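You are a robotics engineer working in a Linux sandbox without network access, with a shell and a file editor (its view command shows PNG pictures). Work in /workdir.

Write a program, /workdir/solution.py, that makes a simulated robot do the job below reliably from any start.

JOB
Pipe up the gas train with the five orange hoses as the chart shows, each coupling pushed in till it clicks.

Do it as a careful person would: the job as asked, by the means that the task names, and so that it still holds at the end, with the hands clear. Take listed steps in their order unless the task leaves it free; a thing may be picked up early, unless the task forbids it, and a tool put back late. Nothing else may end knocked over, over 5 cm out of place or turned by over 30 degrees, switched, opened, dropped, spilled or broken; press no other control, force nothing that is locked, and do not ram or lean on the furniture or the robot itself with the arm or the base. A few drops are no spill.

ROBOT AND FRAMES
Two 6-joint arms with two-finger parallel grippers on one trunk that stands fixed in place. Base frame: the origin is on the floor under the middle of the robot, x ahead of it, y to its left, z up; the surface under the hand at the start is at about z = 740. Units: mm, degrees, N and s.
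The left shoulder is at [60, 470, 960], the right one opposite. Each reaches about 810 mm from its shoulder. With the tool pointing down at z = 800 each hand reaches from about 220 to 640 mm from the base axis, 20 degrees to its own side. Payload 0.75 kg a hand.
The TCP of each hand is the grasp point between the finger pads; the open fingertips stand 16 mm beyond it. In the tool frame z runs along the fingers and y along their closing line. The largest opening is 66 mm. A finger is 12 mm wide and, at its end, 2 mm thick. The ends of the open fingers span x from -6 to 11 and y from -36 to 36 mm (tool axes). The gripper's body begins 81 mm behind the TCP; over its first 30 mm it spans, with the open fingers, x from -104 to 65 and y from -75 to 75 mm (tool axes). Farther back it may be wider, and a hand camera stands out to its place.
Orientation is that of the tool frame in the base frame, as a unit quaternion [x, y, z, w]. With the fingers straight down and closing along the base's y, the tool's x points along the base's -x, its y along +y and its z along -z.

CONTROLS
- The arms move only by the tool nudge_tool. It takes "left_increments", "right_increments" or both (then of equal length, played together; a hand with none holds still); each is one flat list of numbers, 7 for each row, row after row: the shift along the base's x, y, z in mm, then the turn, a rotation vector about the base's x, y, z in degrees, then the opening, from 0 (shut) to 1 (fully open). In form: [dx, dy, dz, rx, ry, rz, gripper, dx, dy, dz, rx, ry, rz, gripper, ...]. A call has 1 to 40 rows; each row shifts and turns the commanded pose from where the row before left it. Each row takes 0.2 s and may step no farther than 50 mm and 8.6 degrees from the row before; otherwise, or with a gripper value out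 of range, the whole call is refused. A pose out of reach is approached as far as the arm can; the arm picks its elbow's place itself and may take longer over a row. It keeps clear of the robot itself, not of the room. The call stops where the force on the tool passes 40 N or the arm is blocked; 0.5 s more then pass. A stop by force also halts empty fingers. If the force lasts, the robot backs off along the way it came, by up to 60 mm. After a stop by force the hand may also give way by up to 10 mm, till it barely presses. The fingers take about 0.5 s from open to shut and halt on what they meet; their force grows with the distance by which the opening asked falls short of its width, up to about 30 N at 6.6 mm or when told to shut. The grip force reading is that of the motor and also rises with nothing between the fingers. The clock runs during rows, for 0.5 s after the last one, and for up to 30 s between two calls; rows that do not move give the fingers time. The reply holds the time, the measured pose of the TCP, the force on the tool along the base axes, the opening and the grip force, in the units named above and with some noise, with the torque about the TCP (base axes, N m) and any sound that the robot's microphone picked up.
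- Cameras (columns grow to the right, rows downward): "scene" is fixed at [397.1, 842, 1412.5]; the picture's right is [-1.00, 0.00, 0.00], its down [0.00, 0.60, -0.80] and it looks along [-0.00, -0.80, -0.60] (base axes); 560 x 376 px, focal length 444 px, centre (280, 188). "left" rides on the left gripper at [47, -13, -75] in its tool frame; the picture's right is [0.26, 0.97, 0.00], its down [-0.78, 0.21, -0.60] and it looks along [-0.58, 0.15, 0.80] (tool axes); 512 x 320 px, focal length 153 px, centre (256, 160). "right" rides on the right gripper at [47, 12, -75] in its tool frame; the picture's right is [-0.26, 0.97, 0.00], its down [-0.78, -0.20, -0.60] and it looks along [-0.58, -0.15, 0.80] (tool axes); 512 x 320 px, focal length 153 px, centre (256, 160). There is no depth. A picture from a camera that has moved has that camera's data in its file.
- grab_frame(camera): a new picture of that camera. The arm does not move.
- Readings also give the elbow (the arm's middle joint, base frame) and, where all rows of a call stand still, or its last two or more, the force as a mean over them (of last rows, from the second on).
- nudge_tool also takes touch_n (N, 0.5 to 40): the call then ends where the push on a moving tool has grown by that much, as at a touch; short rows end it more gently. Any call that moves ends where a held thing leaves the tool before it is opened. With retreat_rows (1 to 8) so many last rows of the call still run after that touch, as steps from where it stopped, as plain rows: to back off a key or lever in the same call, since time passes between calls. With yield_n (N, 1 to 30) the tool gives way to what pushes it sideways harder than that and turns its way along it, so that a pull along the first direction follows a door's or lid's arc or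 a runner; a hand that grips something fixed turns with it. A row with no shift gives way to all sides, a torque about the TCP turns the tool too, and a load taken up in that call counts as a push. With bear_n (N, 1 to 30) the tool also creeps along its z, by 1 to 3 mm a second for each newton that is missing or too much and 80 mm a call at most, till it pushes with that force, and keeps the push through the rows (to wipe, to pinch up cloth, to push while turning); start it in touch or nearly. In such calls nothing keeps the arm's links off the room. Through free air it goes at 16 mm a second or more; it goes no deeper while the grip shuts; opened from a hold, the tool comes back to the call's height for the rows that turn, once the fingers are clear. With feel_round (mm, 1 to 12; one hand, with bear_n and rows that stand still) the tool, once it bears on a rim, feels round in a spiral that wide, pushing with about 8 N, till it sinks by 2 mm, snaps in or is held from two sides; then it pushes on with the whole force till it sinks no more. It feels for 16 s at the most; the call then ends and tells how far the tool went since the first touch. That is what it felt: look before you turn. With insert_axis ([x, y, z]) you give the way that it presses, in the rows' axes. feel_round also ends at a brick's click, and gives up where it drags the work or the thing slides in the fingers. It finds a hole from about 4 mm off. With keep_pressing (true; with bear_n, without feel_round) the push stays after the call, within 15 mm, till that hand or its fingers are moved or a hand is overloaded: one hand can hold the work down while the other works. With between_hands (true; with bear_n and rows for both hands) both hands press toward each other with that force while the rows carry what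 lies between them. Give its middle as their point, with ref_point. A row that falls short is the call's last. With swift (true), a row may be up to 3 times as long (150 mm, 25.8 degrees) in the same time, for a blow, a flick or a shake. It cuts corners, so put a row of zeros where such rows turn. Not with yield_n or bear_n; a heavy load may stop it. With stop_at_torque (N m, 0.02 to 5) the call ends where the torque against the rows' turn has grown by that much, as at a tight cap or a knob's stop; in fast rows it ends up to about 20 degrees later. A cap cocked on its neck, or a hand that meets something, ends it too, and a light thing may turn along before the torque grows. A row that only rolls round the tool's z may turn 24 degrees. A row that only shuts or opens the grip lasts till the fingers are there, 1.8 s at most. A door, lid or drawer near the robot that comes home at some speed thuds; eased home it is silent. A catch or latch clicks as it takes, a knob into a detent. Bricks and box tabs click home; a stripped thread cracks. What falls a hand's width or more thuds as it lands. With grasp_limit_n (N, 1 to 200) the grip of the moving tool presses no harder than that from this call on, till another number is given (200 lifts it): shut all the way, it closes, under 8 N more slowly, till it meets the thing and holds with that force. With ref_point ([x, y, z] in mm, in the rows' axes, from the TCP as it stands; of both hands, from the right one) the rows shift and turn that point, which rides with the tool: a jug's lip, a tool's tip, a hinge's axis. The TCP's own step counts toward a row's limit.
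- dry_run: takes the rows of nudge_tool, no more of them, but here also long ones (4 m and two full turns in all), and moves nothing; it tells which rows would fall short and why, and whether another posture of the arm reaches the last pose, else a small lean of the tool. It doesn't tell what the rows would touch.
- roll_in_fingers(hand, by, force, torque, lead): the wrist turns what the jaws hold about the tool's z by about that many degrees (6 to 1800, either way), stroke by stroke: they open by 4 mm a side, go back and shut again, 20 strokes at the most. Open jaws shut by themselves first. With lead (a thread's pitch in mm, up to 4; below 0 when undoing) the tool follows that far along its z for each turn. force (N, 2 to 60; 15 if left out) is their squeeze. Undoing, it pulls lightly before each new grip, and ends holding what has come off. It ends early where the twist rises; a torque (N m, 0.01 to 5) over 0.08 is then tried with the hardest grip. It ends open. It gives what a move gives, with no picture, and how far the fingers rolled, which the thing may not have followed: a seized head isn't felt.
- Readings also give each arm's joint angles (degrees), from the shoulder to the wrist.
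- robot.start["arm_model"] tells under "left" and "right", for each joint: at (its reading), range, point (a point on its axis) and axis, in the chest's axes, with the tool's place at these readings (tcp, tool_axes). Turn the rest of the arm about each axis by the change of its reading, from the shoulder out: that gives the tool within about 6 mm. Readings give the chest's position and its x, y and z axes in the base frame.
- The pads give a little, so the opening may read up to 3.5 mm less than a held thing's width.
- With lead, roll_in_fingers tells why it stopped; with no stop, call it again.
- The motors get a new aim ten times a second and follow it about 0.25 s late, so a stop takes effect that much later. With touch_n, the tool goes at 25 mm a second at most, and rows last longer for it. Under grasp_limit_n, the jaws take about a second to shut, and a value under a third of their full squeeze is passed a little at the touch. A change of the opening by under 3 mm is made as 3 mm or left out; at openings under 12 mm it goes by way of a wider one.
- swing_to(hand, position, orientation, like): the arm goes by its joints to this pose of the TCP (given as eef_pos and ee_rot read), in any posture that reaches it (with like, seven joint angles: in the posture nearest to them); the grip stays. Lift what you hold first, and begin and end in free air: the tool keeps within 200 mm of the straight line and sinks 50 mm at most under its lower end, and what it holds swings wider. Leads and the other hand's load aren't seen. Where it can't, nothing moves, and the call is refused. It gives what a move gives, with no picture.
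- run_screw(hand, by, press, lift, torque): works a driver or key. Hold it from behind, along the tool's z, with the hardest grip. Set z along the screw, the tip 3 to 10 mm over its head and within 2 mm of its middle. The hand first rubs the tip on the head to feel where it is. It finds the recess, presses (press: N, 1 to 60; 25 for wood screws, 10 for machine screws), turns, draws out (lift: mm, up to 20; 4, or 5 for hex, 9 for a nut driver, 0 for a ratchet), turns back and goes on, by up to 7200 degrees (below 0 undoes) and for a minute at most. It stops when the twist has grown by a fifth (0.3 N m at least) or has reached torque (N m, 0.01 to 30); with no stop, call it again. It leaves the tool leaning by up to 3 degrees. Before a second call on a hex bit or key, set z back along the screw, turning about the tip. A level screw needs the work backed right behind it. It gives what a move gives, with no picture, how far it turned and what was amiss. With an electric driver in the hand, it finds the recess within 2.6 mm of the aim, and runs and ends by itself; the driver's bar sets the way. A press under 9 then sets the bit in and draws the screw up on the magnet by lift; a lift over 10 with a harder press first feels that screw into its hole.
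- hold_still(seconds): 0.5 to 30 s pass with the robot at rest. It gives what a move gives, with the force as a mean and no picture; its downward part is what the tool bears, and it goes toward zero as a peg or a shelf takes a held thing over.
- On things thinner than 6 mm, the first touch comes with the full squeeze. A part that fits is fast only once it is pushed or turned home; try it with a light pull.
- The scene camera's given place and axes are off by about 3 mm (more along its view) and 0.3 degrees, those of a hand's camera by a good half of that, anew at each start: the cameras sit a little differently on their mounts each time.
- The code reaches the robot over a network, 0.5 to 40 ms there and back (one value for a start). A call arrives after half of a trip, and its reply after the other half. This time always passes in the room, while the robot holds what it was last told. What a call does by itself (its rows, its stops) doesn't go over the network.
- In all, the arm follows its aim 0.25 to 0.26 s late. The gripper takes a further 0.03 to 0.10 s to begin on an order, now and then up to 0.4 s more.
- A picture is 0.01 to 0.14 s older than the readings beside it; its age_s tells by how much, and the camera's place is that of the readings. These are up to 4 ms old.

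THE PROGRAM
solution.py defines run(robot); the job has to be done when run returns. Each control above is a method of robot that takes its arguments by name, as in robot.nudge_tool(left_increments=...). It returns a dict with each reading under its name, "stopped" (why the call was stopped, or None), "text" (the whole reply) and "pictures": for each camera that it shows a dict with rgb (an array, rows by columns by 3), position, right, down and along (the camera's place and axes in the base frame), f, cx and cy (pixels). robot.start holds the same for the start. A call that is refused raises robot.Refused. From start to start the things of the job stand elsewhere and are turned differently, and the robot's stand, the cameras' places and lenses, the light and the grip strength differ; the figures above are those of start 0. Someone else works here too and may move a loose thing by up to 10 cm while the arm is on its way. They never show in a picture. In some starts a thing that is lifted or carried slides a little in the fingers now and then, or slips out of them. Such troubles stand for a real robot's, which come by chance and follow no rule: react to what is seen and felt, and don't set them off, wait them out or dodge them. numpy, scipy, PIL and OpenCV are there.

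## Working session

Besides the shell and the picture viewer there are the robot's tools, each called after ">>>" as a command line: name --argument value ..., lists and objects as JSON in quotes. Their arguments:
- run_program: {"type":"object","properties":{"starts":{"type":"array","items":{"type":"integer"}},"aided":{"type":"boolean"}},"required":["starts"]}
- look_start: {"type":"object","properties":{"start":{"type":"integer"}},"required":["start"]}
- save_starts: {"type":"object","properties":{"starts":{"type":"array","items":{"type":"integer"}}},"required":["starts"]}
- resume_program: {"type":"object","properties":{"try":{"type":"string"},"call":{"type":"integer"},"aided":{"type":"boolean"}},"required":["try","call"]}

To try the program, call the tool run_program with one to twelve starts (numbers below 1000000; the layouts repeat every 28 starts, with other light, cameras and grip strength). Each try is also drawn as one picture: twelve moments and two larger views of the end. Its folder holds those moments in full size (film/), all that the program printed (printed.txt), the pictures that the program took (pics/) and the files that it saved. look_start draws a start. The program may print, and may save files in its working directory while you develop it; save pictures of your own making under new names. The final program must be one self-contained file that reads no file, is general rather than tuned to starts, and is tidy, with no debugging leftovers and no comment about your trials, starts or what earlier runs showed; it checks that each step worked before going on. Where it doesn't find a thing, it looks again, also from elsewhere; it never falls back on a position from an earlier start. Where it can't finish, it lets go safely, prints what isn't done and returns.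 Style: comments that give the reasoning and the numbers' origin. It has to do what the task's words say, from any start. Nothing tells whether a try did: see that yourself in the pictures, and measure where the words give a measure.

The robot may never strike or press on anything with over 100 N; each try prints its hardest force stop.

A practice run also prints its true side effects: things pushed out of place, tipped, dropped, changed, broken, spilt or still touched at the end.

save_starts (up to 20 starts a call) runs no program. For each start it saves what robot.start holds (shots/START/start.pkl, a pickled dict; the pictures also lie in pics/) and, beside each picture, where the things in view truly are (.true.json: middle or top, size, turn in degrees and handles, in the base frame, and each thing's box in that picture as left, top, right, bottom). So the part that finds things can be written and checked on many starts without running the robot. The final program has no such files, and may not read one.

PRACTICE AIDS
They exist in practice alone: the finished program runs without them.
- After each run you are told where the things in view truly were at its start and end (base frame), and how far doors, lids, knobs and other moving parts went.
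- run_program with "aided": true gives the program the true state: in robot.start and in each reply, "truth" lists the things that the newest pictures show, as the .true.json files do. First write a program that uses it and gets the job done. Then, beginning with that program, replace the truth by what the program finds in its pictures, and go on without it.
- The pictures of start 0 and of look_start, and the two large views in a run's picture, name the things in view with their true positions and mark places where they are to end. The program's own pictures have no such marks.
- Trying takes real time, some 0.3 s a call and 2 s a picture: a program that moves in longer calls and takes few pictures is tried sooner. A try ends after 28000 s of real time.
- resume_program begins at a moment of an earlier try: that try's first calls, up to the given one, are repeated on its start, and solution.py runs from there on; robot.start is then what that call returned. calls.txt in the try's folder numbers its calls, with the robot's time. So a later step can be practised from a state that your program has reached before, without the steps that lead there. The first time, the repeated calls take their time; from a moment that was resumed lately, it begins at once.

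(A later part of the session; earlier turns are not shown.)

>>> run_program --starts '[400018,401326,402645,403968,405292,406596,407904,409227,410550,411873,413194,414499]'

```text
start 400018: the program ran to its end; ended at 1198 s after 806 calls; force stops 1, the hardest at 42 N; side effects: none; picture: runs/060_start400018/film.png
truly, at the start (base frame, mm): gas hose middle [251.0, 101.0, 744.0]; hose coupling middle [278.0, 281.0, 747.0], turned -9.0 degrees; hose coupling middle [221.0, -78.0, 747.0], turned 171.0 degrees; gas hose middle [374.0, 5.0, 745.0]; hose coupling middle [356.0, 186.0, 747.0], turned 4.0 degrees; hose coupling middle [397.0, -175.0, 751.0], turned -171.0 degrees; gas hose middle [411.0, 30.0, 751.0]; hose coupling middle [438.0, 209.0, 748.0], turned -14.0 degrees; hose coupling middle [372.0, -146.0, 748.0], turned 176.0 degrees; gas hose middle [387.0, -135.0, 747.0]; hose coupling middle [429.0, 41.0, 748.0], turned -16.0 degrees; hose coupling middle [339.0, -310.0, 747.0], turned 163.0 degrees; gas hose middle [408.0, 73.0, 746.0]; hose coupling middle [391.0, 252.0, 748.0], turned 9.0 degrees; hose coupling middle [407.0, -108.0, 748.0], turned -179.0 degrees; hose chart middle [678.0, -73.0, 913.0], turned -99.0 degrees
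truly, at the end (base frame, mm): gas hose middle [510.0, 123.0, 968.0]; hose coupling middle [505.0, 205.0, 877.0], turned 53.0 degrees; hose coupling middle [505.0, 46.0, 877.0], turned 79.0 degrees; gas hose middle [505.0, 65.0, 964.0]; hose coupling middle [505.0, 161.0, 877.0], turned 84.0 degrees; hose coupling middle [505.0, -25.0, 877.0], turned 37.0 degrees; gas hose middle [502.0, 195.0, 960.0]; hose coupling middle [504.0, 298.0, 877.0], turned 0.0 degrees; hose coupling middle [505.0, 90.0, 877.0], turned -128.0 degrees; gas hose middle [502.0, -195.0, 919.0]; hose coupling middle [505.0, -299.0, 877.0], turned -27.0 degrees; hose coupling middle [505.0, -162.0, 877.0], turned 133.0 degrees; gas hose middle [496.0, -167.0, 963.0]; hose coupling middle [505.0, -255.0, 877.0], turned -164.0 degrees; hose coupling middle [505.0, -70.0, 877.0], turned -124.0 degrees; yellow tray middle [350.0, -555.0, 757.0], turned -90.0 degrees
Looking again: the nut is not between the fingers
Looking again: the nut is not between the fingers

start 401326: the program ran to its end; ended at 1091 s after 744 calls; force stops 0; side effects: none; picture: runs/060_start401326/film.png
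truly, at the start (base frame, mm): gas hose middle [289.0, 203.0, 744.0]; hose coupling middle [277.0, 384.0, 747.0], turned 3.0 degrees; hose coupling middle [298.0, 21.0, 747.0], turned -177.0 degrees; gas hose middle [318.0, 6.0, 744.0]; hose coupling middle [313.0, 188.0, 747.0], turned 1.0 degrees; hose coupling middle [320.0, -175.0, 747.0], turned -179.0 degrees; gas hose middle [371.0, 207.0, 744.0]; hose coupling middle [394.0, 387.0, 747.0], turned -8.0 degrees; hose coupling middle [346.0, 27.0, 747.0], turned 172.0 degrees; gas hose middle [426.0, 0.0, 745.0]; hose coupling middle [472.0, 176.0, 747.0], turned -17.0 degrees; hose coupling middle [392.0, -178.0, 747.0], turned 173.0 degrees; gas hose middle [451.0, 143.0, 744.0]; hose coupling middle [407.0, 319.0, 747.0], turned 13.0 degrees; hose coupling middle [491.0, -34.0, 747.0], turned -167.0 degrees
truly, at the end (base frame, mm): gas hose middle [552.0, 181.0, 968.0]; hose coupling middle [554.0, 96.0, 877.0], turned 138.0 degrees; hose coupling middle [555.0, 254.0, 877.0], turned 138.0 degrees; gas hose middle [545.0, -173.0, 969.0]; hose coupling middle [554.0, -249.0, 877.0], turned 121.0 degrees; hose coupling middle [556.0, -113.0, 877.0], turned 135.0 degrees; gas hose middle [558.0, 245.0, 960.0]; hose coupling middle [555.0, 347.0, 877.0], turned 167.0 degrees; hose coupling middle [555.0, 140.0, 877.0], turned 119.0 degrees; gas hose middle [548.0, 119.0, 964.0]; hose coupling middle [554.0, 211.0, 877.0], turned 124.0 degrees; hose coupling middle [555.0, 25.0, 877.0], turned 129.0 degrees; gas hose middle [551.0, -114.0, 964.0]; hose coupling middle [555.0, -20.0, 877.0], turned 77.0 degrees; hose coupling middle [554.0, -206.0, 877.0], turned -13.0 degrees; yellow tray middle [400.0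, -505.0, 757.0], turned -90.0 degrees
Looking again: the fingers have only the nut's edge

start 402645: the program ran to its end; ended at 770 s after 568 calls; force stops 0; side effects: none; picture: runs/060_start402645/film.png
truly, at the start (base frame, mm): gas hose middle [263.0, 46.0, 744.0]; hose coupling middle [261.0, 227.0, 747.0], turned 0.0 degrees; hose coupling middle [262.0, -136.0, 747.0], turned -180.0 degrees; gas hose middle [435.0, -112.0, 744.0]; hose coupling middle [439.0, 69.0, 747.0], turned -4.0 degrees; hose coupling middle [439.0, -294.0, 747.0], turned -176.0 degrees; gas hose middle [437.0, -71.0, 748.0]; hose coupling middle [365.0, 96.0, 747.0], turned 23.0 degrees; hose coupling middle [500.0, -242.0, 747.0], turned -162.0 degrees; gas hose middle [368.0, -105.0, 744.0]; hose coupling middle [333.0, 74.0, 747.0], turned 11.0 degrees; hose coupling middle [400.0, -283.0, 747.0], turned -169.0 degrees; gas hose middle [445.0, 101.0, 744.0]; hose coupling middle [392.0, 274.0, 747.0], turned 17.0 degrees; hose coupling middle [495.0, -74.0, 747.0], turned -163.0 degrees; hose chart middle [708.0, -130.0, 913.0], turned -89.0 degrees
truly, at the end (base frame, mm): gas hose middle [554.0, 145.0, 960.0]; hose coupling middle [555.0, 247.0, 877.0], turned 130.0 degrees; hose coupling middle [555.0, 40.0, 877.0], turned 129.0 degrees; gas hose middle [546.0, -208.0, 964.0]; hose coupling middle [554.0, -305.0, 877.0], turned 153.0 degrees; hose coupling middle [555.0, -120.0, 877.0], turned 136.0 degrees; gas hose middle [553.0, 73.0, 968.0]; hose coupling middle [555.0, 155.0, 877.0], turned -41.0 degrees; hose coupling middle [555.0, -5.0, 877.0], turned 132.0 degrees; gas hose middle [555.0, -286.0, 971.0]; hose coupling middle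 [555.0, -212.0, 877.0], turned 49.0 degrees; hose coupling middle [555.0, -350.0, 877.0], turned 42.0 degrees; gas hose middle [559.0, 15.0, 965.0]; hose coupling middle [555.0, 111.0, 877.0], turned 52.0 degrees; hose coupling middle [555.0, -76.0, 877.0], turned 61.0 degrees; sealing ring middle [335.0, 520.0, 746.0], turned -90.0 degrees

start 403968: the program ran to its end; ended at 812 s after 577 calls; force stops 0; side effects: none; picture: runs/060_start403968/film.png
truly, at the start (base frame, mm): gas hose middle [337.0, 163.0, 744.0]; hose coupling middle [401.0, 332.0, 747.0], turned -21.0 degrees; hose coupling middle [270.0, -6.0, 747.0], turned 159.0 degrees; gas hose middle [314.0, -215.0, 744.0]; hose coupling middle [323.0, -34.0, 749.0], turned -1.0 degrees; hose coupling middle [293.0, -395.0, 747.0], turned 173.0 degrees; gas hose middle [339.0, 30.0, 744.0]; hose coupling middle [399.0, 201.0, 747.0], turned -18.0 degrees; hose coupling middle [276.0, -140.0, 747.0], turned 161.0 degrees; gas hose middle [336.0, -119.0, 752.0]; hose coupling middle [289.0, 55.0, 755.0], turned 20.0 degrees; hose coupling middle [353.0, -298.0, 747.0], turned -179.0 degrees; gas hose middle [456.0, 84.0, 744.0]; hose coupling middle [435.0, 264.0, 747.0], turned 6.0 degrees; hose coupling middle [473.0, -97.0, 747.0], turned -174.0 degrees
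truly, at the end (base frame, mm): gas hose middle [551.0, 142.0, 961.0]; hose coupling middle [555.0, 247.0, 877.0], turned 52.0 degrees; hose coupling middle [554.0, 40.0, 877.0], turned 6.0 degrees; gas hose middle [559.0, -279.0, 971.0]; hose coupling middle [555.0, -212.0, 877.0], turned 90.0 degrees; hose coupling middle [555.0, -350.0, 877.0], turned 139.0 degrees; gas hose middle [557.0, 20.0, 964.0]; hose coupling middle [555.0, 111.0, 877.0], turned 119.0 degrees; hose coupling middle [555.0, -75.0, 877.0], turned 128.0 degrees; gas hose middle [542.0, -205.0, 962.0]; hose coupling middle [554.0, -305.0, 877.0], turned 116.0 degrees; hose coupling middle [555.0, -120.0, 877.0], turned 132.0 degrees; gas hose middle [560.0, 72.0, 968.0]; hose coupling middle [555.0, 155.0, 877.0], turned 50.0 degrees; hose coupling middle [555.0, -5.0, 877.0], turned 72.0 degrees; sealing ring middle [335.0, 520.0, 746.0], turned -90.0 degrees

start 405292: the program ran to its end; ended at 808 s after 570 calls; force stops 0; side effects: none; picture: runs/060_start405292/film.png
truly, at the start (base frame, mm): gas hose middle [296.0, 197.0, 744.0]; hose coupling middle [303.0, 378.0, 747.0], turned -2.0 degrees; hose coupling middle [287.0, 15.0, 747.0], turned 178.0 degrees; gas hose middle [350.0, -87.0, 750.0]; hose coupling middle [276.0, 78.0, 752.0], turned 25.0 degrees; hose coupling middle [421.0, -255.0, 748.0], turned -157.0 degrees; gas hose middle [486.0, 29.0, 744.0]; hose coupling middle [475.0, 210.0, 747.0], turned 3.0 degrees; hose coupling middle [493.0, -153.0, 747.0], turned -178.0 degrees; gas hose middle [381.0, -152.0, 744.0]; hose coupling middle [393.0, 29.0, 747.0], turned -2.0 degrees; hose coupling middle [363.0, -333.0, 747.0], turned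 175.0 degrees; gas hose middle [348.0, 52.0, 744.0]; hose coupling middle [408.0, 224.0, 747.0], turned -18.0 degrees; hose coupling middle [286.0, -119.0, 747.0], turned 163.0 degrees
truly, at the end (base frame, mm): gas hose middle [553.0, 192.0, 960.0]; hose coupling middle [555.0, 297.0, 877.0], turned 50.0 degrees; hose coupling middle [555.0, 90.0, 877.0], turned 32.0 degrees; gas hose middle [550.0, -230.0, 970.0]; hose coupling middle [555.0, -163.0, 877.0], turned 159.0 degrees; hose coupling middle [555.0, -300.0, 877.0], turned 129.0 degrees; gas hose middle [560.0, 65.0, 964.0]; hose coupling middle [555.0, 160.0, 877.0], turned 23.0 degrees; hose coupling middle [555.0, -25.0, 877.0], turned 61.0 degrees; gas hose middle [552.0, -165.0, 965.0]; hose coupling middle [555.0, -255.0, 877.0], turned 44.0 degrees; hose coupling middle [555.0, -70.0, 877.0], turned 60.0 degrees; gas hose middle [554.0, 127.0, 968.0]; hose coupling middle [555.0, 205.0, 877.0], turned 158.0 degrees; hose coupling middle [555.0, 45.0, 877.0], turned 110.0 degrees; yellow tray middle [400.0, -555.0, 757.0], turned -90.0 degrees

start 406596: the program ran to its end; ended at 921 s after 652 calls; force stops 1, the hardest at 40 N; side effects: none; picture: runs/060_start406596/film.png
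truly, at the start (base frame, mm): gas hose middle [320.0, -60.0, 744.0]; hose coupling middle [334.0, 121.0, 747.0], turned -4.0 degrees; hose coupling middle [302.0, -241.0, 747.0], turned 174.0 degrees; gas hose middle [385.0, -100.0, 748.0]; hose coupling middle [481.0, 53.0, 755.0], turned -36.0 degrees; hose coupling middle [311.0, -265.0, 747.0], turned 164.0 degrees; gas hose middle [490.0, -9.0, 755.0]; hose coupling middle [363.0, 120.0, 747.0], turned 43.0 degrees; hose coupling middle [617.0, -136.0, 751.0], turned -134.0 degrees; gas hose middle [359.0, -203.0, 748.0]; hose coupling middle [273.0, -43.0, 748.0], turned 30.0 degrees; hose coupling middle [434.0, -368.0, 747.0], turned -156.0 degrees; gas hose middle [462.0, 79.0, 744.0]; hose coupling middle [483.0, 260.0, 747.0], turned -7.0 degrees; hose coupling middle [439.0, -101.0, 747.0], turned 173.0 degrees
truly, at the end (base frame, mm): gas hose middle [553.0, -256.0, 963.0]; hose coupling middle [555.0, -355.0, 877.0], turned 105.0 degrees; hose coupling middle [556.0, -170.0, 877.0], turned 103.0 degrees; gas hose middle [555.0, 26.0, 969.0]; hose coupling middle [556.0, 105.0, 877.0], turned 102.0 degrees; hose coupling middle [555.0, -54.0, 877.0], turned 124.0 degrees; gas hose middle [560.0, -35.0, 964.0]; hose coupling middle [555.0, 61.0, 877.0], turned 18.0 degrees; hose coupling middle [555.0, -125.0, 877.0], turned 58.0 degrees; gas hose middle [548.0, -334.0, 970.0]; hose coupling middle [555.0, -262.0, 877.0], turned 59.0 degrees; hose coupling middle [555.0, -400.0, 877.0], turned 38.0 degrees; gas hose middle [558.0, 96.0, 961.0]; hose coupling middle [555.0, 197.0, 877.0], turned 137.0 degrees; hose coupling middle [555.0, -10.0, 877.0], turned 129.0 degrees; sealing ring middle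 [335.0, 470.0, 746.0], turned -90.0 degrees

start 407904: the program ran to its end; ended at 741 s after 531 calls; force stops 0; side effects: none; picture: runs/060_start407904/film.png
truly, at the start (base frame, mm): gas hose middle [286.0, 160.0, 744.0]; hose coupling middle [273.0, 341.0, 747.0], turned 3.0 degrees; hose coupling middle [295.0, -21.0, 747.0], turned -177.0 degrees; gas hose middle [381.0, 18.0, 744.0]; hose coupling middle [412.0, 197.0, 747.0], turned -10.0 degrees; hose coupling middle [343.0, -160.0, 747.0], turned 168.0 degrees; gas hose middle [490.0, 121.0, 744.0]; hose coupling middle [487.0, 301.0, 747.0], turned 5.0 degrees; hose coupling middle [464.0, -58.0, 747.0], turned 169.0 degrees; gas hose middle [433.0, -101.0, 744.0]; hose coupling middle [444.0, 81.0, 747.0], turned -5.0 degrees; hose coupling middle [427.0, -282.0, 747.0], turned 180.0 degrees; gas hose middle [465.0, 189.0, 745.0]; hose coupling middle [440.0, 369.0, 747.0], turned 6.0 degrees; hose coupling middle [493.0, 10.0, 748.0], turned -169.0 degrees
truly, at the end (base frame, mm): gas hose middle [554.0, 244.0, 960.0]; hose coupling middle [555.0, 347.0, 877.0], turned 157.0 degrees; hose coupling middle [555.0, 140.0, 877.0], turned 121.0 degrees; gas hose middle [550.0, -175.0, 970.0]; hose coupling middle [555.0, -249.0, 877.0], turned 120.0 degrees; hose coupling middle [556.0, -113.0, 877.0], turned 135.0 degrees; gas hose middle [551.0, 173.0, 968.0]; hose coupling middle [555.0, 254.0, 877.0], turned 22.0 degrees; hose coupling middle [555.0, 95.0, 877.0], turned 71.0 degrees; gas hose middle [558.0, 120.0, 965.0]; hose coupling middle [554.0, 210.0, 877.0], turned 133.0 degrees; hose coupling middle [555.0, 24.0, 877.0], turned 159.0 degrees; gas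 hose middle [553.0, -115.0, 964.0]; hose coupling middle [555.0, -20.0, 877.0], turned 71.0 degrees; hose coupling middle [554.0, -206.0, 877.0], turned 51.0 degrees; yellow tray middle [400.0, -505.0, 757.0], turned -90.0 degrees

start 409227: the program ran to its end; ended at 745 s after 535 calls; force stops 0; side effects: none; picture: runs/060_start409227/film.png
truly, at the start (base frame, mm): gas hose middle [314.0, 169.0, 744.0]; hose coupling middle [347.0, 347.0, 747.0], turned -11.0 degrees; hose coupling middle [277.0, -9.0, 747.0], turned 169.0 degrees; gas hose middle [366.0, -140.0, 744.0]; hose coupling middle [348.0, 41.0, 747.0], turned 5.0 degrees; hose coupling middle [380.0, -321.0, 747.0], turned -175.0 degrees; gas hose middle [379.0, 48.0, 746.0]; hose coupling middle [406.0, 228.0, 747.0], turned -8.0 degrees; hose coupling middle [344.0, -130.0, 748.0], turned 168.0 degrees; gas hose middle [457.0, -178.0, 744.0]; hose coupling middle [469.0, 3.0, 747.0], turned -2.0 degrees; hose coupling middle [432.0, -358.0, 747.0], turned 171.0 degrees; gas hose middle [487.0, 13.0, 744.0]; hose coupling middle [476.0, 194.0, 747.0], turned 4.0 degrees; hose coupling middle [497.0, -168.0, 747.0], turned -175.0 degrees
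truly, at the end (base frame, mm): gas hose middle [554.0, 149.0, 959.0]; hose coupling middle [555.0, 40.0, 877.0], turned 100.0 degrees; hose coupling middle [555.0, 247.0, 877.0], turned 135.0 degrees; gas hose middle [556.0, -285.0, 971.0]; hose coupling middle [555.0, -212.0, 877.0], turned 49.0 degrees; hose coupling middle [555.0, -350.0, 877.0], turned 41.0 degrees; gas hose middle [553.0, 76.0, 968.0]; hose coupling middle [554.0, 155.0, 877.0], turned 121.0 degrees; hose coupling middle [555.0, -4.0, 877.0], turned 159.0 degrees; gas hose middle [542.0, -205.0, 962.0]; hose coupling middle [554.0, -305.0, 877.0], turned 100.0 degrees; hose coupling middle [555.0, -119.0, 877.0], turned 132.0 degrees; gas hose middle [552.0, 16.0, 965.0]; hose coupling middle [555.0, 111.0, 877.0], turned 39.0 degrees; hose coupling middle [555.0, -75.0, 877.0], turned 59.0 degrees; sealing ring middle [335.0, 520.0, 746.0], turned -90.0 degrees

start 410550: the program ran to its end; ended at 995 s after 721 calls; force stops 1, the hardest at 40 N; side effects: none; picture: runs/060_start410550/film.png
truly, at the start (base frame, mm): gas hose middle [292.0, 72.0, 744.0]; hose coupling middle [338.0, 248.0, 747.0], turned -15.0 degrees; hose coupling middle [243.0, -103.0, 747.0], turned 165.0 degrees; gas hose middle [272.0, -136.0, 748.0]; hose coupling middle [235.0, 41.0, 748.0], turned 14.0 degrees; hose coupling middle [295.0, -316.0, 747.0], turned -175.0 degrees; gas hose middle [355.0, -38.0, 744.0]; hose coupling middle [373.0, 143.0, 747.0], turned -6.0 degrees; hose coupling middle [334.0, -218.0, 747.0], turned 174.0 degrees; gas hose middle [371.0, -180.0, 745.0]; hose coupling middle [423.0, -7.0, 753.0], turned -22.0 degrees; hose coupling middle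 [343.0, -359.0, 747.0], turned 177.0 degrees; gas hose middle [430.0, -31.0, 744.0]; hose coupling middle [425.0, 151.0, 747.0], turned -2.0 degrees; hose coupling middle [448.0, -211.0, 747.0], turned -172.0 degrees; hose chart middle [711.0, -157.0, 913.0], turned -83.0 degrees
truly, at the end (base frame, mm): gas hose middle [487.0, -251.0, 956.0]; hose coupling middle [504.0, -355.0, 877.0], turned 79.0 degrees; hose coupling middle [505.0, -170.0, 877.0], turned 105.0 degrees; gas hose middle [508.0, 95.0, 960.0]; hose coupling middle [505.0, 197.0, 877.0], turned 119.0 degrees; hose coupling middle [505.0, -10.0, 877.0], turned 92.0 degrees; gas hose middle [511.0, -35.0, 965.0]; hose coupling middle [505.0, 60.0, 877.0], turned 55.0 degrees; hose coupling middle [505.0, -125.0, 877.0], turned 74.0 degrees; gas hose middle [494.0, -323.0, 968.0]; hose coupling middle [505.0, -399.0, 877.0], turned 121.0 degrees; hose coupling middle [506.0, -263.0, 877.0], turned 136.0 degrees; gas hose middle [507.0, 23.0, 969.0]; hose coupling middle [505.0, 105.0, 877.0], turned 21.0 degrees; hose coupling middle [506.0, -55.0, 877.0], turned 80.0 degrees; sealing ring middle [285.0, 470.0, 746.0], turned -90.0 degrees

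start 411873: the program ran to its end; ended at 829 s after 586 calls; force stops 0; side effects: none; picture: runs/060_start411873/film.png
truly, at the start (base frame, mm): gas hose middle [322.0, 140.0, 744.0]; hose coupling middle [371.0, 315.0, 747.0], turned -16.0 degrees; hose coupling middle [270.0, -34.0, 747.0], turned 164.0 degrees; gas hose middle [427.0, -90.0, 751.0]; hose coupling middle [524.0, 63.0, 759.0], turned -33.0 degrees; hose coupling middle [328.0, -242.0, 747.0], turned 148.0 degrees; gas hose middle [430.0, 16.0, 744.0]; hose coupling middle [369.0, 186.0, 747.0], turned 21.0 degrees; hose coupling middle [481.0, -159.0, 747.0], turned -164.0 degrees; gas hose middle [415.0, -172.0, 744.0]; hose coupling middle [417.0, 10.0, 747.0], turned 2.0 degrees; hose coupling middle [405.0, -353.0, 747.0], turned 178.0 degrees; gas hose middle [449.0, 101.0, 744.0]; hose coupling middle [419.0, 280.0, 747.0], turned 8.0 degrees; hose coupling middle [483.0, -77.0, 747.0], turned -166.0 degrees
truly, at the end (base frame, mm): gas hose middle [554.0, 149.0, 960.0]; hose coupling middle [555.0, 40.0, 877.0], turned 103.0 degrees; hose coupling middle [555.0, 247.0, 877.0], turned 135.0 degrees; gas hose middle [542.0, -205.0, 962.0]; hose coupling middle [555.0, -305.0, 877.0], turned 162.0 degrees; hose coupling middle [555.0, -119.0, 877.0], turned 74.0 degrees; gas hose middle [551.0, 16.0, 964.0]; hose coupling middle [555.0, 111.0, 877.0], turned 70.0 degrees; hose coupling middle [554.0, -75.0, 877.0], turned 63.0 degrees; gas hose middle [560.0, -284.0, 971.0]; hose coupling middle [555.0, -212.0, 877.0], turned 50.0 degrees; hose coupling middle [555.0, -349.0, 877.0], turned 75.0 degrees; gas hose middle [554.0, 72.0, 968.0]; hose coupling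 middle [555.0, 155.0, 877.0], turned 51.0 degrees; hose coupling middle [555.0, -5.0, 877.0], turned 72.0 degrees; sealing ring middle [335.0, 520.0, 746.0], turned -90.0 degrees

start 413194: the program ran to its end; ended at 955 s after 668 calls; force stops 0; side effects: none; picture: runs/060_start413194/film.png
truly, at the start (base frame, mm): gas hose middle [267.0, 59.0, 744.0]; hose coupling middle [259.0, 240.0, 747.0], turned 2.0 degrees; hose coupling middle [272.0, -123.0, 747.0], turned -178.0 degrees; gas hose middle [329.0, -123.0, 744.0]; hose coupling middle [311.0, 58.0, 747.0], turned 5.0 degrees; hose coupling middle [344.0, -304.0, 747.0], turned -175.0 degrees; gas hose middle [559.0, 29.0, 825.0]; hose coupling middle [429.0, -29.0, 758.0], turned -86.0 degrees; hose coupling middle [690.0, 95.0, 761.0], turned 139.0 degrees; gas hose middle [440.0, -51.0, 769.0]; hose coupling middle [447.0, 126.0, 750.0], turned -29.0 degrees; hose coupling middle [434.0, -230.0, 749.0], turned -166.0 degrees; gas hose middle [430.0, -54.0, 765.0]; hose coupling middle [497.0, 112.0, 749.0], turned -46.0 degrees; hose coupling middle [377.0, -226.0, 748.0], turned 179.0 degrees
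truly, at the end (base frame, mm): gas hose middle [560.0, 77.0, 968.0]; hose coupling middle [556.0, 154.0, 877.0], turned 128.0 degrees; hose coupling middle [555.0, -5.0, 877.0], turned 119.0 degrees; gas hose middle [552.0, 142.0, 960.0]; hose coupling middle [555.0, 247.0, 877.0], turned 51.0 degrees; hose coupling middle [554.0, 39.0, 877.0], turned 59.0 degrees; gas hose middle [554.0, 19.0, 965.0]; hose coupling middle [555.0, -76.0, 877.0], turned -139.0 degrees; hose coupling middle [555.0, 110.0, 877.0], turned -1.0 degrees; gas hose middle [558.0, -279.0, 971.0]; hose coupling middle [555.0, -213.0, 877.0], turned 39.0 degrees; hose coupling middle [555.0, -350.0, 877.0], turned -163.0 degrees; gas hose middle [543.0, -208.0, 962.0]; hose coupling middle [554.0, -306.0, 877.0], turned 43.0 degrees; hose coupling middle [555.0, -120.0, 877.0], turned -180.0 degrees; sealing ring middle [335.0, 520.0, 746.0], turned -90.0 degrees

start 414499: the program ran to its end; ended at 963 s after 676 calls; force stops 0; side effects: none; picture: runs/060_start414499/film.png
truly, at the start (base frame, mm): gas hose middle [316.0, 297.0, 744.0]; hose coupling middle [351.0, 475.0, 747.0], turned -12.0 degrees; hose coupling middle [277.0, 119.0, 747.0], turned 168.0 degrees; gas hose middle [327.0, -68.0, 744.0]; hose coupling middle [319.0, 113.0, 747.0], turned 2.0 degrees; hose coupling middle [332.0, -250.0, 747.0], turned -178.0 degrees; gas hose middle [388.0, 243.0, 744.0]; hose coupling middle [400.0, 424.0, 747.0], turned -4.0 degrees; hose coupling middle [373.0, 62.0, 747.0], turned 176.0 degrees; gas hose middle [460.0, 63.0, 747.0]; hose coupling middle [463.0, 245.0, 748.0], turned 0.0 degrees; hose coupling middle [449.0, -118.0, 747.0], turned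 176.0 degrees; gas hose middle [473.0, 183.0, 744.0]; hose coupling middle [501.0, 362.0, 747.0], turned -9.0 degrees; hose coupling middle [443.0, 3.0, 747.0], turned 171.0 degrees; hose chart middle [757.0, -46.0, 913.0], turned -107.0 degrees
truly, at the end (base frame, mm): gas hose middle [559.0, 172.0, 968.0]; hose coupling middle [555.0, 255.0, 877.0], turned 52.0 degrees; hose coupling middle [555.0, 96.0, 877.0], turned 2.0 degrees; gas hose middle [543.0, -175.0, 969.0]; hose coupling middle [554.0, -250.0, 877.0], turned 129.0 degrees; hose coupling middle [555.0, -112.0, 877.0], turned 164.0 degrees; gas hose middle [557.0, 242.0, 961.0]; hose coupling middle [555.0, 347.0, 877.0], turned 37.0 degrees; hose coupling middle [555.0, 140.0, 877.0], turned 71.0 degrees; gas hose middle [553.0, 120.0, 965.0]; hose coupling middle [554.0, 211.0, 877.0], turned 131.0 degrees; hose coupling middle [555.0, 25.0, 877.0], turned 130.0 degrees; gas hose middle [546.0, -108.0, 963.0]; hose coupling middle [554.0, -205.0, 877.0], turned -163.0 degrees; hose coupling middle [555.0, -20.0, 877.0], turned 85.0 degrees; yellow tray middle [400.0, -505.0, 757.0], turned -90.0 degrees
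Looking again: the port cannot be reached with this grip
```

>>> run_program --starts '[500025,501511,502996,504482,505969,507455,508941,510428,511913,513398,514874,516367]'

```text
start 500025: the program ran to its end; ended at 828 s after 593 calls; force stops 0; side effects: none; picture: runs/061_start500025/film.png
truly, at the start (base frame, mm): gas hose middle [279.0, 209.0, 744.0]; hose coupling middle [267.0, 390.0, 747.0], turned 3.0 degrees; hose coupling middle [288.0, 28.0, 747.0], turned -177.0 degrees; gas hose middle [423.0, 7.0, 744.0]; hose coupling middle [403.0, 187.0, 747.0], turned 8.0 degrees; hose coupling middle [429.0, -175.0, 747.0], turned -179.0 degrees; gas hose middle [326.0, 119.0, 744.0]; hose coupling middle [358.0, 298.0, 747.0], turned -11.0 degrees; hose coupling middle [291.0, -59.0, 747.0], turned 169.0 degrees; gas hose middle [407.0, 0.0, 747.0]; hose coupling middle [441.0, 178.0, 748.0], turned -11.0 degrees; hose coupling middle [370.0, -178.0, 747.0], turned 169.0 degrees; gas hose middle [463.0, 167.0, 744.0]; hose coupling middle [460.0, 348.0, 747.0], turned 1.0 degrees; hose coupling middle [464.0, -15.0, 747.0], turned -179.0 degrees
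truly, at the end (base frame, mm): gas hose middle [553.0, 245.0, 960.0]; hose coupling middle [555.0, 347.0, 877.0], turned 142.0 degrees; hose coupling middle [555.0, 140.0, 877.0], turned 134.0 degrees; gas hose middle [550.0, -115.0, 964.0]; hose coupling middle [555.0, -20.0, 877.0], turned 80.0 degrees; hose coupling middle [554.0, -206.0, 877.0], turned -9.0 degrees; gas hose middle [553.0, 123.0, 964.0]; hose coupling middle [555.0, 25.0, 877.0], turned 110.0 degrees; hose coupling middle [555.0, 210.0, 877.0], turned 137.0 degrees; gas hose middle [545.0, -172.0, 969.0]; hose coupling middle [554.0, -249.0, 877.0], turned 100.0 degrees; hose coupling middle [555.0, -113.0, 877.0], turned 133.0 degrees; gas hose middle [548.0, 176.0, 968.0]; hose coupling middle [554.0, 254.0, 877.0], turned 175.0 degrees; hose coupling middle [555.0, 95.0, 877.0], turned 123.0 degrees; yellow tray middle [400.0, -505.0, 757.0], turned -90.0 degrees

start 501511: the program ran to its end; ended at 1026 s after 732 calls; force stops 0; side effects: none; picture: runs/061_start501511/film.png
truly, at the start (base frame, mm): gas hose middle [239.0, 52.0, 744.0]; hose coupling middle [260.0, 233.0, 747.0], turned -7.0 degrees; hose coupling middle [214.0, -127.0, 747.0], turned 173.0 degrees; gas hose middle [272.0, -240.0, 744.0]; hose coupling middle [259.0, -59.0, 747.0], turned 4.0 degrees; hose coupling middle [282.0, -422.0, 747.0], turned -176.0 degrees; gas hose middle [401.0, -81.0, 744.0]; hose coupling middle [378.0, 99.0, 747.0], turned 7.0 degrees; hose coupling middle [421.0, -262.0, 747.0], turned -173.0 degrees; gas hose middle [375.0, -183.0, 744.0]; hose coupling middle [375.0, -1.0, 747.0], turned 0.0 degrees; hose coupling middle [372.0, -364.0, 747.0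], turned 180.0 degrees; gas hose middle [324.0, -30.0, 744.0]; hose coupling middle [337.0, 151.0, 747.0], turned -4.0 degrees; hose coupling middle [309.0, -211.0, 747.0], turned 176.0 degrees; hose chart middle [712.0, -186.0, 913.0], turned -75.0 degrees
truly, at the end (base frame, mm): gas hose middle [505.0, 22.0, 968.0]; hose coupling middle [505.0, 105.0, 877.0], turned 77.0 degrees; hose coupling middle [505.0, -55.0, 877.0], turned 41.0 degrees; gas hose middle [492.0, -322.0, 968.0]; hose coupling middle [505.0, -399.0, 877.0], turned 113.0 degrees; hose coupling middle [506.0, -262.0, 877.0], turned 139.0 degrees; gas hose middle [507.0, -35.0, 964.0]; hose coupling middle [505.0, 61.0, 877.0], turned 50.0 degrees; hose coupling middle [505.0, -125.0, 877.0], turned 59.0 degrees; gas hose middle [493.0, -257.0, 963.0]; hose coupling middle [505.0, -355.0, 877.0], turned 154.0 degrees; hose coupling middle [505.0, -169.0, 877.0], turned 134.0 degrees; gas hose middle [513.0, 96.0, 960.0]; hose coupling middle [505.0, 197.0, 877.0], turned 120.0 degrees; hose coupling middle [505.0, -10.0, 877.0], turned 131.0 degrees; sealing ring middle [285.0, 470.0, 746.0], turned -90.0 degrees

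start 502996: the program ran to its end; ended at 818 s after 588 calls; force stops 0; side effects: none; picture: runs/061_start502996/film.png
truly, at the start (base frame, mm): gas hose middle [297.0, 133.0, 744.0]; hose coupling middle [307.0, 314.0, 747.0], turned -4.0 degrees; hose coupling middle [283.0, -48.0, 747.0], turned 176.0 degrees; gas hose middle [343.0, -36.0, 744.0]; hose coupling middle [345.0, 146.0, 747.0], turned -1.0 degrees; hose coupling middle [339.0, -217.0, 747.0], turned 179.0 degrees; gas hose middle [478.0, -12.0, 744.0]; hose coupling middle [497.0, 169.0, 747.0], turned -7.0 degrees; hose coupling middle [455.0, -192.0, 747.0], turned 173.0 degrees; gas hose middle [389.0, -112.0, 744.0]; hose coupling middle [411.0, 68.0, 747.0], turned -7.0 degrees; hose coupling middle [365.0, -292.0, 747.0], turned 173.0 degrees; gas hose middle [436.0, 174.0, 744.0]; hose coupling middle [402.0, 352.0, 747.0], turned 10.0 degrees; hose coupling middle [467.0, -5.0, 747.0], turned -170.0 degrees; hose chart middle [738.0, 95.0, 913.0], turned -103.0 degrees
truly, at the end (base frame, mm): gas hose middle [554.0, 198.0, 960.0]; hose coupling middle [555.0, 90.0, 878.0], turned 103.0 degrees; hose coupling middle [555.0, 297.0, 877.0], turned 134.0 degrees; gas hose middle [540.0, -153.0, 959.0]; hose coupling middle [555.0, -255.0, 877.0], turned 62.0 degrees; hose coupling middle [555.0, -70.0, 877.0], turned 122.0 degrees; gas hose middle [550.0, 126.0, 968.0]; hose coupling middle [555.0, 205.0, 877.0], turned 124.0 degrees; hose coupling middle [555.0, 45.0, 877.0], turned 124.0 degrees; gas hose middle [542.0, -220.0, 968.0]; hose coupling middle [554.0, -299.0, 878.0], turned 86.0 degrees; hose coupling middle [556.0, -163.0, 877.0], turned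 133.0 degrees; gas hose middle [554.0, 64.0, 964.0]; hose coupling middle [555.0, 160.0, 877.0], turned 51.0 degrees; hose coupling middle [555.0, -26.0, 877.0], turned 71.0 degrees; sealing ring middle [335.0, 570.0, 746.0], turned -90.0 degrees

start 504482: the program ran to its end; ended at 807 s after 587 calls; force stops 0; side effects: none; picture: runs/061_start504482/film.png
truly, at the start (base frame, mm): gas hose middle [294.0, 294.0, 744.0]; hose coupling middle [351.0, 466.0, 747.0], turned -19.0 degrees; hose coupling middle [235.0, 122.0, 747.0], turned 161.0 degrees; gas hose middle [338.0, 31.0, 744.0]; hose coupling middle [372.0, 209.0, 747.0], turned -15.0 degrees; hose coupling middle [320.0, -149.0, 747.0], turned 177.0 degrees; gas hose middle [320.0, 127.0, 744.0]; hose coupling middle [343.0, 308.0, 747.0], turned -10.0 degrees; hose coupling middle [304.0, -54.0, 747.0], turned 176.0 degrees; gas hose middle [368.0, -63.0, 744.0]; hose coupling middle [361.0, 119.0, 747.0], turned -2.0 degrees; hose coupling middle [396.0, -242.0, 747.0], turned -166.0 degrees; gas hose middle [426.0, 77.0, 744.0]; hose coupling middle [385.0, 254.0, 747.0], turned 16.0 degrees; hose coupling middle [450.0, -103.0, 747.0], turned -174.0 degrees; hose chart middle [665.0, 141.0, 913.0], turned -94.0 degrees
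truly, at the end (base frame, mm): gas hose middle [504.0, -185.0, 971.0]; hose coupling middle [505.0, -250.0, 877.0], turned 52.0 degrees; gas hose middle [511.0, 120.0, 964.0]; hose coupling middle [505.0, 211.0, 877.0], turned 126.0 degrees; hose coupling middle [505.0, 25.0, 877.0], turned 126.0 degrees; gas hose middle [505.0, 245.0, 960.0]; hose coupling middle [504.0, 347.0, 877.0], turned 167.0 degrees; hose coupling middle [505.0, 140.0, 877.0], turned 119.0 degrees; gas hose middle [510.0, -111.0, 965.0]; hose coupling middle [505.0, -19.0, 877.0], turned 135.0 degrees; hose coupling middle [505.0, -205.0, 878.0], turned 155.0 degrees; gas hose middle [499.0, 173.0, 968.0]; hose coupling middle [505.0, 255.0, 877.0], turned 50.0 degrees; hose coupling middle [504.0, 96.0, 877.0], turned 13.0 degrees; yellow tray middle [350.0, -505.0, 757.0], turned -90.0 degrees; reactor lid middle [455.0, 605.0, 760.0], turned -90.0 degrees

start 505969: the program ran to its end; ended at 830 s after 597 calls; force stops 0; side effects: none; picture: runs/061_start505969/film.png
truly, at the start (base frame, mm): gas hose middle [315.0, 209.0, 744.0]; hose coupling middle [340.0, 388.0, 747.0], turned -9.0 degrees; hose coupling middle [286.0, 29.0, 747.0], turned 171.0 degrees; gas hose middle [338.0, -114.0, 744.0]; hose coupling middle [343.0, 68.0, 747.0], turned -2.0 degrees; hose coupling middle [330.0, -295.0, 747.0], turned 178.0 degrees; gas hose middle [374.0, 124.0, 744.0]; hose coupling middle [356.0, 304.0, 747.0], turned 5.0 degrees; hose coupling middle [389.0, -57.0, 747.0], turned -175.0 degrees; gas hose middle [451.0, -137.0, 744.0]; hose coupling middle [494.0, 39.0, 747.0], turned -14.0 degrees; hose coupling middle [405.0, -312.0, 747.0], turned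 166.0 degrees; gas hose middle [440.0, 147.0, 744.0]; hose coupling middle [414.0, 327.0, 747.0], turned 8.0 degrees; hose coupling middle [463.0, -33.0, 747.0], turned -172.0 degrees
truly, at the end (base frame, mm): gas hose middle [554.0, 191.0, 960.0]; hose coupling middle [555.0, 297.0, 877.0], turned 50.0 degrees; hose coupling middle [555.0, 90.0, 877.0], turned 4.0 degrees; gas hose middle [548.0, -168.0, 963.0]; hose coupling middle [555.0, -255.0, 877.0], turned 44.0 degrees; hose coupling middle [555.0, -70.0, 877.0], turned 101.0 degrees; gas hose middle [554.0, 130.0, 969.0]; hose coupling middle [554.0, 46.0, 877.0], turned 122.0 degrees; hose coupling middle [555.0, 204.0, 877.0], turned 132.0 degrees; gas hose middle [538.0, -223.0, 967.0]; hose coupling middle [554.0, -300.0, 877.0], turned 118.0 degrees; hose coupling middle [555.0, -163.0, 877.0], turned 132.0 degrees; gas hose middle [550.0, 66.0, 964.0]; hose coupling middle [555.0, 160.0, 877.0], turned 79.0 degrees; hose coupling middle [555.0, -26.0, 877.0], turned 8.0 degrees; sealing ring middle [335.0, 570.0, 746.0], turned -90.0 degrees

start 507455: the program ran to its end; ended at 854 s after 619 calls; force stops 0; side effects: none; picture: runs/061_start507455/film.png
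truly, at the start (base frame, mm): gas hose middle [251.0, 208.0, 744.0]; hose coupling middle [253.0, 389.0, 747.0], turned -1.0 degrees; hose coupling middle [245.0, 26.0, 747.0], turned 179.0 degrees; gas hose middle [294.0, -1.0, 744.0]; hose coupling middle [283.0, 180.0, 747.0], turned 3.0 degrees; hose coupling middle [301.0, -183.0, 747.0], turned -177.0 degrees; gas hose middle [442.0, 105.0, 744.0]; hose coupling middle [441.0, 287.0, 747.0], turned 0.0 degrees; hose coupling middle [439.0, -77.0, 747.0], turned 180.0 degrees; gas hose middle [377.0, 34.0, 747.0]; hose coupling middle [319.0, 205.0, 748.0], turned 22.0 degrees; hose coupling middle [416.0, -143.0, 747.0], turned -170.0 degrees; gas hose middle [363.0, 131.0, 744.0]; hose coupling middle [403.0, 308.0, 747.0], turned -11.0 degrees; hose coupling middle [318.0, -45.0, 747.0], turned 168.0 degrees; hose chart middle [712.0, 48.0, 913.0], turned -88.0 degrees
truly, at the end (base frame, mm): gas hose middle [502.0, -115.0, 964.0]; hose coupling middle [505.0, -20.0, 877.0], turned 80.0 degrees; hose coupling middle [505.0, -206.0, 877.0], turned 51.0 degrees; gas hose middle [498.0, -175.0, 970.0]; hose coupling middle [505.0, -249.0, 877.0], turned 113.0 degrees; hose coupling middle [505.0, -112.0, 877.0], turned 163.0 degrees; gas hose middle [501.0, 176.0, 968.0]; hose coupling middle [504.0, 255.0, 877.0], turned 127.0 degrees; hose coupling middle [505.0, 96.0, 877.0], turned 148.0 degrees; gas hose middle [505.0, 115.0, 965.0]; hose coupling middle [505.0, 211.0, 877.0], turned 22.0 degrees; hose coupling middle [505.0, 25.0, 877.0], turned 57.0 degrees; gas hose middle [510.0, 245.0, 960.0]; hose coupling middle [504.0, 348.0, 877.0], turned 125.0 degrees; hose coupling middle [505.0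, 140.0, 877.0], turned 130.0 degrees; yellow tray middle [350.0, -505.0, 757.0], turned -90.0 degrees

start 508941: the program ran to its end; ended at 858 s after 588 calls; force stops 0; side effects: none; picture: runs/061_start508941/film.png
truly, at the start (base frame, mm): gas hose middle [316.0, 229.0, 744.0]; hose coupling middle [346.0, 408.0, 747.0], turned -10.0 degrees; hose coupling middle [283.0, 50.0, 747.0], turned 170.0 degrees; gas hose middle [395.0, -6.0, 747.0]; hose coupling middle [332.0, 164.0, 747.0], turned 14.0 degrees; hose coupling middle [481.0, -165.0, 747.0], turned -144.0 degrees; gas hose middle [397.0, 175.0, 745.0]; hose coupling middle [417.0, 355.0, 747.0], turned -4.0 degrees; hose coupling middle [360.0, -2.0, 748.0], turned 167.0 degrees; gas hose middle [426.0, -45.0, 753.0]; hose coupling middle [477.0, 129.0, 749.0], turned -33.0 degrees; hose coupling middle [385.0, -221.0, 747.0], turned 172.0 degrees; gas hose middle [478.0, 246.0, 744.0]; hose coupling middle [501.0, 426.0, 747.0], turned -8.0 degrees; hose coupling middle [452.0, 67.0, 747.0], turned 172.0 degrees; hose chart middle [741.0, 95.0, 913.0], turned -98.0 degrees
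truly, at the end (base frame, mm): gas hose middle [552.0, 170.0, 968.0]; hose coupling middle [555.0, 255.0, 877.0], turned 40.0 degrees; hose coupling middle [554.0, 96.0, 877.0], turned 68.0 degrees; gas hose middle [549.0, -114.0, 963.0]; hose coupling middle [555.0, -19.0, 877.0], turned 131.0 degrees; hose coupling middle [555.0, -206.0, 877.0], turned -68.0 degrees; gas hose middle [548.0, 243.0, 960.0]; hose coupling middle [555.0, 347.0, 877.0], turned -13.0 degrees; hose coupling middle [555.0, 140.0, 877.0], turned 121.0 degrees; gas hose middle [541.0, -169.0, 966.0]; hose coupling middle [555.0, -249.0, 877.0], turned 43.0 degrees; hose coupling middle [555.0, -113.0, 877.0], turned -168.0 degrees; gas hose middle [553.0, 132.0, 958.0]; hose coupling middle [555.0, 25.0, 877.0], turned 98.0 degrees; hose coupling middle [556.0, 211.0, 877.0], turned 136.0 degrees; yellow tray middle [400.0, -505.0, 757.0], turned -90.0 degrees

start 510428: the program ran to its end; ended at 845 s after 594 calls; force stops 0; side effects: none; picture: runs/061_start510428/film.png
truly, at the start (base frame, mm): gas hose middle [267.0, 8.0, 744.0]; hose coupling middle [258.0, 189.0, 747.0], turned 2.0 degrees; hose coupling middle [272.0, -174.0, 747.0], turned -178.0 degrees; gas hose middle [330.0, -135.0, 744.0]; hose coupling middle [342.0, 46.0, 747.0], turned -4.0 degrees; hose coupling middle [314.0, -316.0, 747.0], turned 176.0 degrees; gas hose middle [403.0, -17.0, 744.0]; hose coupling middle [426.0, 163.0, 747.0], turned -10.0 degrees; hose coupling middle [384.0, -198.0, 747.0], turned 175.0 degrees; gas hose middle [432.0, -192.0, 746.0]; hose coupling middle [460.0, -13.0, 756.0], turned -13.0 degrees; hose coupling middle [421.0, -373.0, 747.0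], turned -180.0 degrees; gas hose middle [444.0, 104.0, 744.0]; hose coupling middle [428.0, 285.0, 747.0], turned 5.0 degrees; hose coupling middle [458.0, -77.0, 747.0], turned -175.0 degrees; hose chart middle [750.0, -39.0, 913.0], turned -80.0 degrees
truly, at the end (base frame, mm): gas hose middle [555.0, 141.0, 961.0]; hose coupling middle [555.0, 247.0, 877.0], turned 45.0 degrees; hose coupling middle [556.0, 40.0, 877.0], turned 61.0 degrees; gas hose middle [556.0, -284.0, 971.0]; hose coupling middle [555.0, -212.0, 877.0], turned 50.0 degrees; hose coupling middle [555.0, -349.0, 877.0], turned 40.0 degrees; gas hose middle [558.0, 77.0, 968.0]; hose coupling middle [555.0, 155.0, 877.0], turned 122.0 degrees; hose coupling middle [555.0, -5.0, 877.0], turned 119.0 degrees; gas hose middle [543.0, -207.0, 962.0]; hose coupling middle [554.0, -306.0, 877.0], turned 104.0 degrees; hose coupling middle [555.0, -120.0, 877.0], turned 134.0 degrees; gas hose middle [561.0, 15.0, 964.0]; hose coupling middle [555.0, 110.0, 877.0], turned 49.0 degrees; hose coupling middle [555.0, -76.0, 877.0], turned 61.0 degrees; sealing ring middle [335.0, 520.0, 746.0], turned -90.0 degrees

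start 511913: the program ran to its end; ended at 879 s after 639 calls; force stops 0; side effects: none; picture: runs/061_start511913/film.png
truly, at the start (base frame, mm): gas hose middle [231.0, 246.0, 744.0]; hose coupling middle [221.0, 427.0, 747.0], turned 3.0 degrees; hose coupling middle [237.0, 65.0, 747.0], turned -177.0 degrees; gas hose middle [265.0, -69.0, 744.0]; hose coupling middle [277.0, 112.0, 747.0], turned -4.0 degrees; hose coupling middle [250.0, -250.0, 747.0], turned 176.0 degrees; gas hose middle [347.0, 229.0, 744.0]; hose coupling middle [362.0, 410.0, 747.0], turned -5.0 degrees; hose coupling middle [329.0, 49.0, 747.0], turned 175.0 degrees; gas hose middle [347.0, 4.0, 744.0]; hose coupling middle [369.0, 184.0, 747.0], turned -8.0 degrees; hose coupling middle [321.0, -176.0, 747.0], turned 172.0 degrees; gas hose middle [418.0, 219.0, 744.0]; hose coupling middle [449.0, 397.0, 747.0], turned -10.0 degrees; hose coupling middle [384.0, 40.0, 747.0], turned 170.0 degrees
truly, at the end (base frame, mm): gas hose middle [496.0, -114.0, 963.0]; hose coupling middle [505.0, -20.0, 877.0], turned 100.0 degrees; hose coupling middle [504.0, -206.0, 877.0], turned -39.0 degrees; gas hose middle [500.0, -185.0, 971.0]; hose coupling middle [505.0, -249.0, 877.0], turned 47.0 degrees; hose coupling middle [504.0, -113.0, 877.0], turned 51.0 degrees; gas hose middle [501.0, 177.0, 968.0]; hose coupling middle [504.0, 255.0, 877.0], turned 169.0 degrees; hose coupling middle [505.0, 95.0, 877.0], turned 131.0 degrees; gas hose middle [506.0, 120.0, 965.0]; hose coupling middle [504.0, 210.0, 877.0], turned 130.0 degrees; hose coupling middle [505.0, 25.0, 877.0], turned 129.0 degrees; gas hose middle [509.0, 245.0, 960.0]; hose coupling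 middle [505.0, 347.0, 877.0], turned 129.0 degrees; hose coupling middle [505.0, 140.0, 877.0], turned 137.0 degrees; yellow tray middle [350.0, -505.0, 757.0], turned -90.0 degrees

start 513398: the program ran to its end; ended at 734 s after 537 calls; force stops 0; side effects: none; picture: runs/061_start513398/film.png
truly, at the start (base frame, mm): gas hose middle [253.0, 51.0, 744.0]; hose coupling middle [274.0, 232.0, 747.0], turned -7.0 degrees; hose coupling middle [230.0, -129.0, 747.0], turned 173.0 degrees; gas hose middle [278.0, -192.0, 744.0]; hose coupling middle [297.0, -11.0, 747.0], turned -7.0 degrees; hose coupling middle [256.0, -372.0, 747.0], turned 173.0 degrees; gas hose middle [416.0, -64.0, 746.0]; hose coupling middle [439.0, 116.0, 748.0], turned -10.0 degrees; hose coupling middle [398.0, -245.0, 747.0], turned 176.0 degrees; gas hose middle [351.0, -138.0, 744.0]; hose coupling middle [364.0, 43.0, 747.0], turned -5.0 degrees; hose coupling middle [335.0, -319.0, 747.0], turned 176.0 degrees; gas hose middle [424.0, 56.0, 744.0]; hose coupling middle [403.0, 236.0, 747.0], turned 6.0 degrees; hose coupling middle [443.0, -125.0, 747.0], turned -174.0 degrees; yellow tray middle [350.0, -655.0, 757.0], turned -90.0 degrees
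truly, at the end (base frame, mm): gas hose middle [510.0, 22.0, 968.0]; hose coupling middle [505.0, 105.0, 877.0], turned 51.0 degrees; hose coupling middle [505.0, -55.0, 877.0], turned 61.0 degrees; gas hose middle [502.0, -334.0, 971.0]; hose coupling middle [505.0, -262.0, 877.0], turned 51.0 degrees; hose coupling middle [504.0, -400.0, 877.0], turned 35.0 degrees; gas hose middle [507.0, -31.0, 964.0]; hose coupling middle [505.0, 61.0, 877.0], turned 120.0 degrees; hose coupling middle [505.0, -125.0, 877.0], turned 100.0 degrees; gas hose middle [507.0, -266.0, 965.0]; hose coupling middle [505.0, -170.0, 877.0], turned 52.0 degrees; hose coupling middle [504.0, -356.0, 877.0], turned 32.0 degrees; gas hose middle [502.0, 91.0, 960.0]; hose coupling middle [505.0, 197.0, 877.0], turned 49.0 degrees; hose coupling middle [504.0, -11.0, 877.0], turned 51.0 degrees; sealing ring middle [285.0, 470.0, 746.0], turned -90.0 degrees

start 514874: the program ran to its end; ended at 1209 s after 858 calls; force stops 1, the hardest at 46 N; side effects: none; picture: runs/061_start514874/film.png
truly, at the start (base frame, mm): gas hose middle [251.0, 101.0, 744.0]; hose coupling middle [278.0, 281.0, 747.0], turned -9.0 degrees; hose coupling middle [221.0, -78.0, 747.0], turned 171.0 degrees; gas hose middle [374.0, 5.0, 745.0]; hose coupling middle [356.0, 186.0, 747.0], turned 4.0 degrees; hose coupling middle [397.0, -175.0, 751.0], turned -171.0 degrees; gas hose middle [411.0, 30.0, 751.0]; hose coupling middle [438.0, 209.0, 748.0], turned -14.0 degrees; hose coupling middle [372.0, -146.0, 748.0], turned 176.0 degrees; gas hose middle [387.0, -135.0, 747.0]; hose coupling middle [429.0, 41.0, 748.0], turned -16.0 degrees; hose coupling middle [339.0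, -310.0, 747.0], turned 163.0 degrees; gas hose middle [408.0, 73.0, 746.0]; hose coupling middle [391.0, 252.0, 748.0], turned 9.0 degrees; hose coupling middle [407.0, -108.0, 748.0], turned -179.0 degrees; hose chart middle [678.0, -73.0, 913.0], turned -99.0 degrees
truly, at the end (base frame, mm): gas hose middle [514.0, 121.0, 967.0]; hose coupling middle [505.0, 205.0, 877.0], turned 54.0 degrees; hose coupling middle [505.0, 45.0, 877.0], turned 33.0 degrees; gas hose middle [504.0, 65.0, 965.0]; hose coupling middle [505.0, 160.0, 877.0], turned 72.0 degrees; hose coupling middle [504.0, -25.0, 877.0], turned 44.0 degrees; gas hose middle [494.0, -167.0, 964.0]; hose coupling middle [505.0, -256.0, 877.0], turned -144.0 degrees; hose coupling middle [505.0, -70.0, 877.0], turned -126.0 degrees; gas hose middle [501.0, -196.0, 913.0]; hose coupling middle [505.0, -299.0, 877.0], turned 52.0 degrees; hose coupling middle [505.0, -162.0, 877.0], turned 134.0 degrees; gas hose middle [503.0, 195.0, 958.0]; hose coupling middle [504.0, 298.0, 877.0], turned 127.0 degrees; hose coupling middle [505.0, 90.0, 877.0], turned -71.0 degrees; yellow tray middle [350.0, -555.0, 757.0], turned -90.0 degrees
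Looking again: the coupling is not where it was
Looking again: the coupling does not show in the hand
Looking again: the coupling does not show in the hand
Looking again: the stem could not be lined up
Letting go here: the arm was stopped on its way

start 516367: the program ran to its end; ended at 1286 s after 886 calls; force stops 0; side effects: none; picture: runs/061_start516367/film.png
truly, at the start (base frame, mm): gas hose middle [292.0, -51.0, 744.0]; hose coupling middle [288.0, 131.0, 747.0], turned 1.0 degrees; hose coupling middle [294.0, -232.0, 747.0], turned -179.0 degrees; gas hose middle [329.0, -221.0, 744.0]; hose coupling middle [319.0, -40.0, 747.0], turned 2.0 degrees; hose coupling middle [335.0, -403.0, 747.0], turned -177.0 degrees; gas hose middle [483.0, -75.0, 744.0]; hose coupling middle [488.0, 106.0, 747.0], turned -5.0 degrees; hose coupling middle [485.0, -257.0, 747.0], turned -179.0 degrees; gas hose middle [428.0, -226.0, 744.0]; hose coupling middle [461.0, -48.0, 747.0], turned -8.0 degrees; hose coupling middle [380.0, -401.0, 747.0], turned 164.0 degrees; gas hose middle [459.0, 40.0, 744.0]; hose coupling middle [479.0, 220.0, 747.0], turned -8.0 degrees; hose coupling middle [438.0, -141.0, 747.0], turned 173.0 degrees
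truly, at the end (base frame, mm): gas hose middle [558.0, -265.0, 964.0]; hose coupling middle [555.0, -169.0, 877.0], turned 52.0 degrees; hose coupling middle [555.0, -355.0, 877.0], turned 17.0 degrees; gas hose middle [554.0, -333.0, 971.0]; hose coupling middle [555.0, -262.0, 877.0], turned 50.0 degrees; hose coupling middle [555.0, -399.0, 877.0], turned 80.0 degrees; gas hose middle [552.0, 94.0, 960.0]; hose coupling middle [555.0, 198.0, 877.0], turned 158.0 degrees; hose coupling middle [555.0, -10.0, 877.0], turned 131.0 degrees; gas hose middle [555.0, -31.0, 964.0]; hose coupling middle [555.0, 61.0, 877.0], turned 180.0 degrees; hose coupling middle [555.0, -125.0, 877.0], turned 100.0 degrees; gas hose middle [558.0, 24.0, 968.0]; hose coupling middle [555.0, 105.0, 877.0], turned 7.0 degrees; hose coupling middle [555.0, -55.0, 877.0], turned 83.0 degrees; sealing ring middle [335.0, 470.0, 746.0], turned -90.0 degrees
Looking again: the coupling has not latched
Looking again: the stem has gone down beside the socket
```

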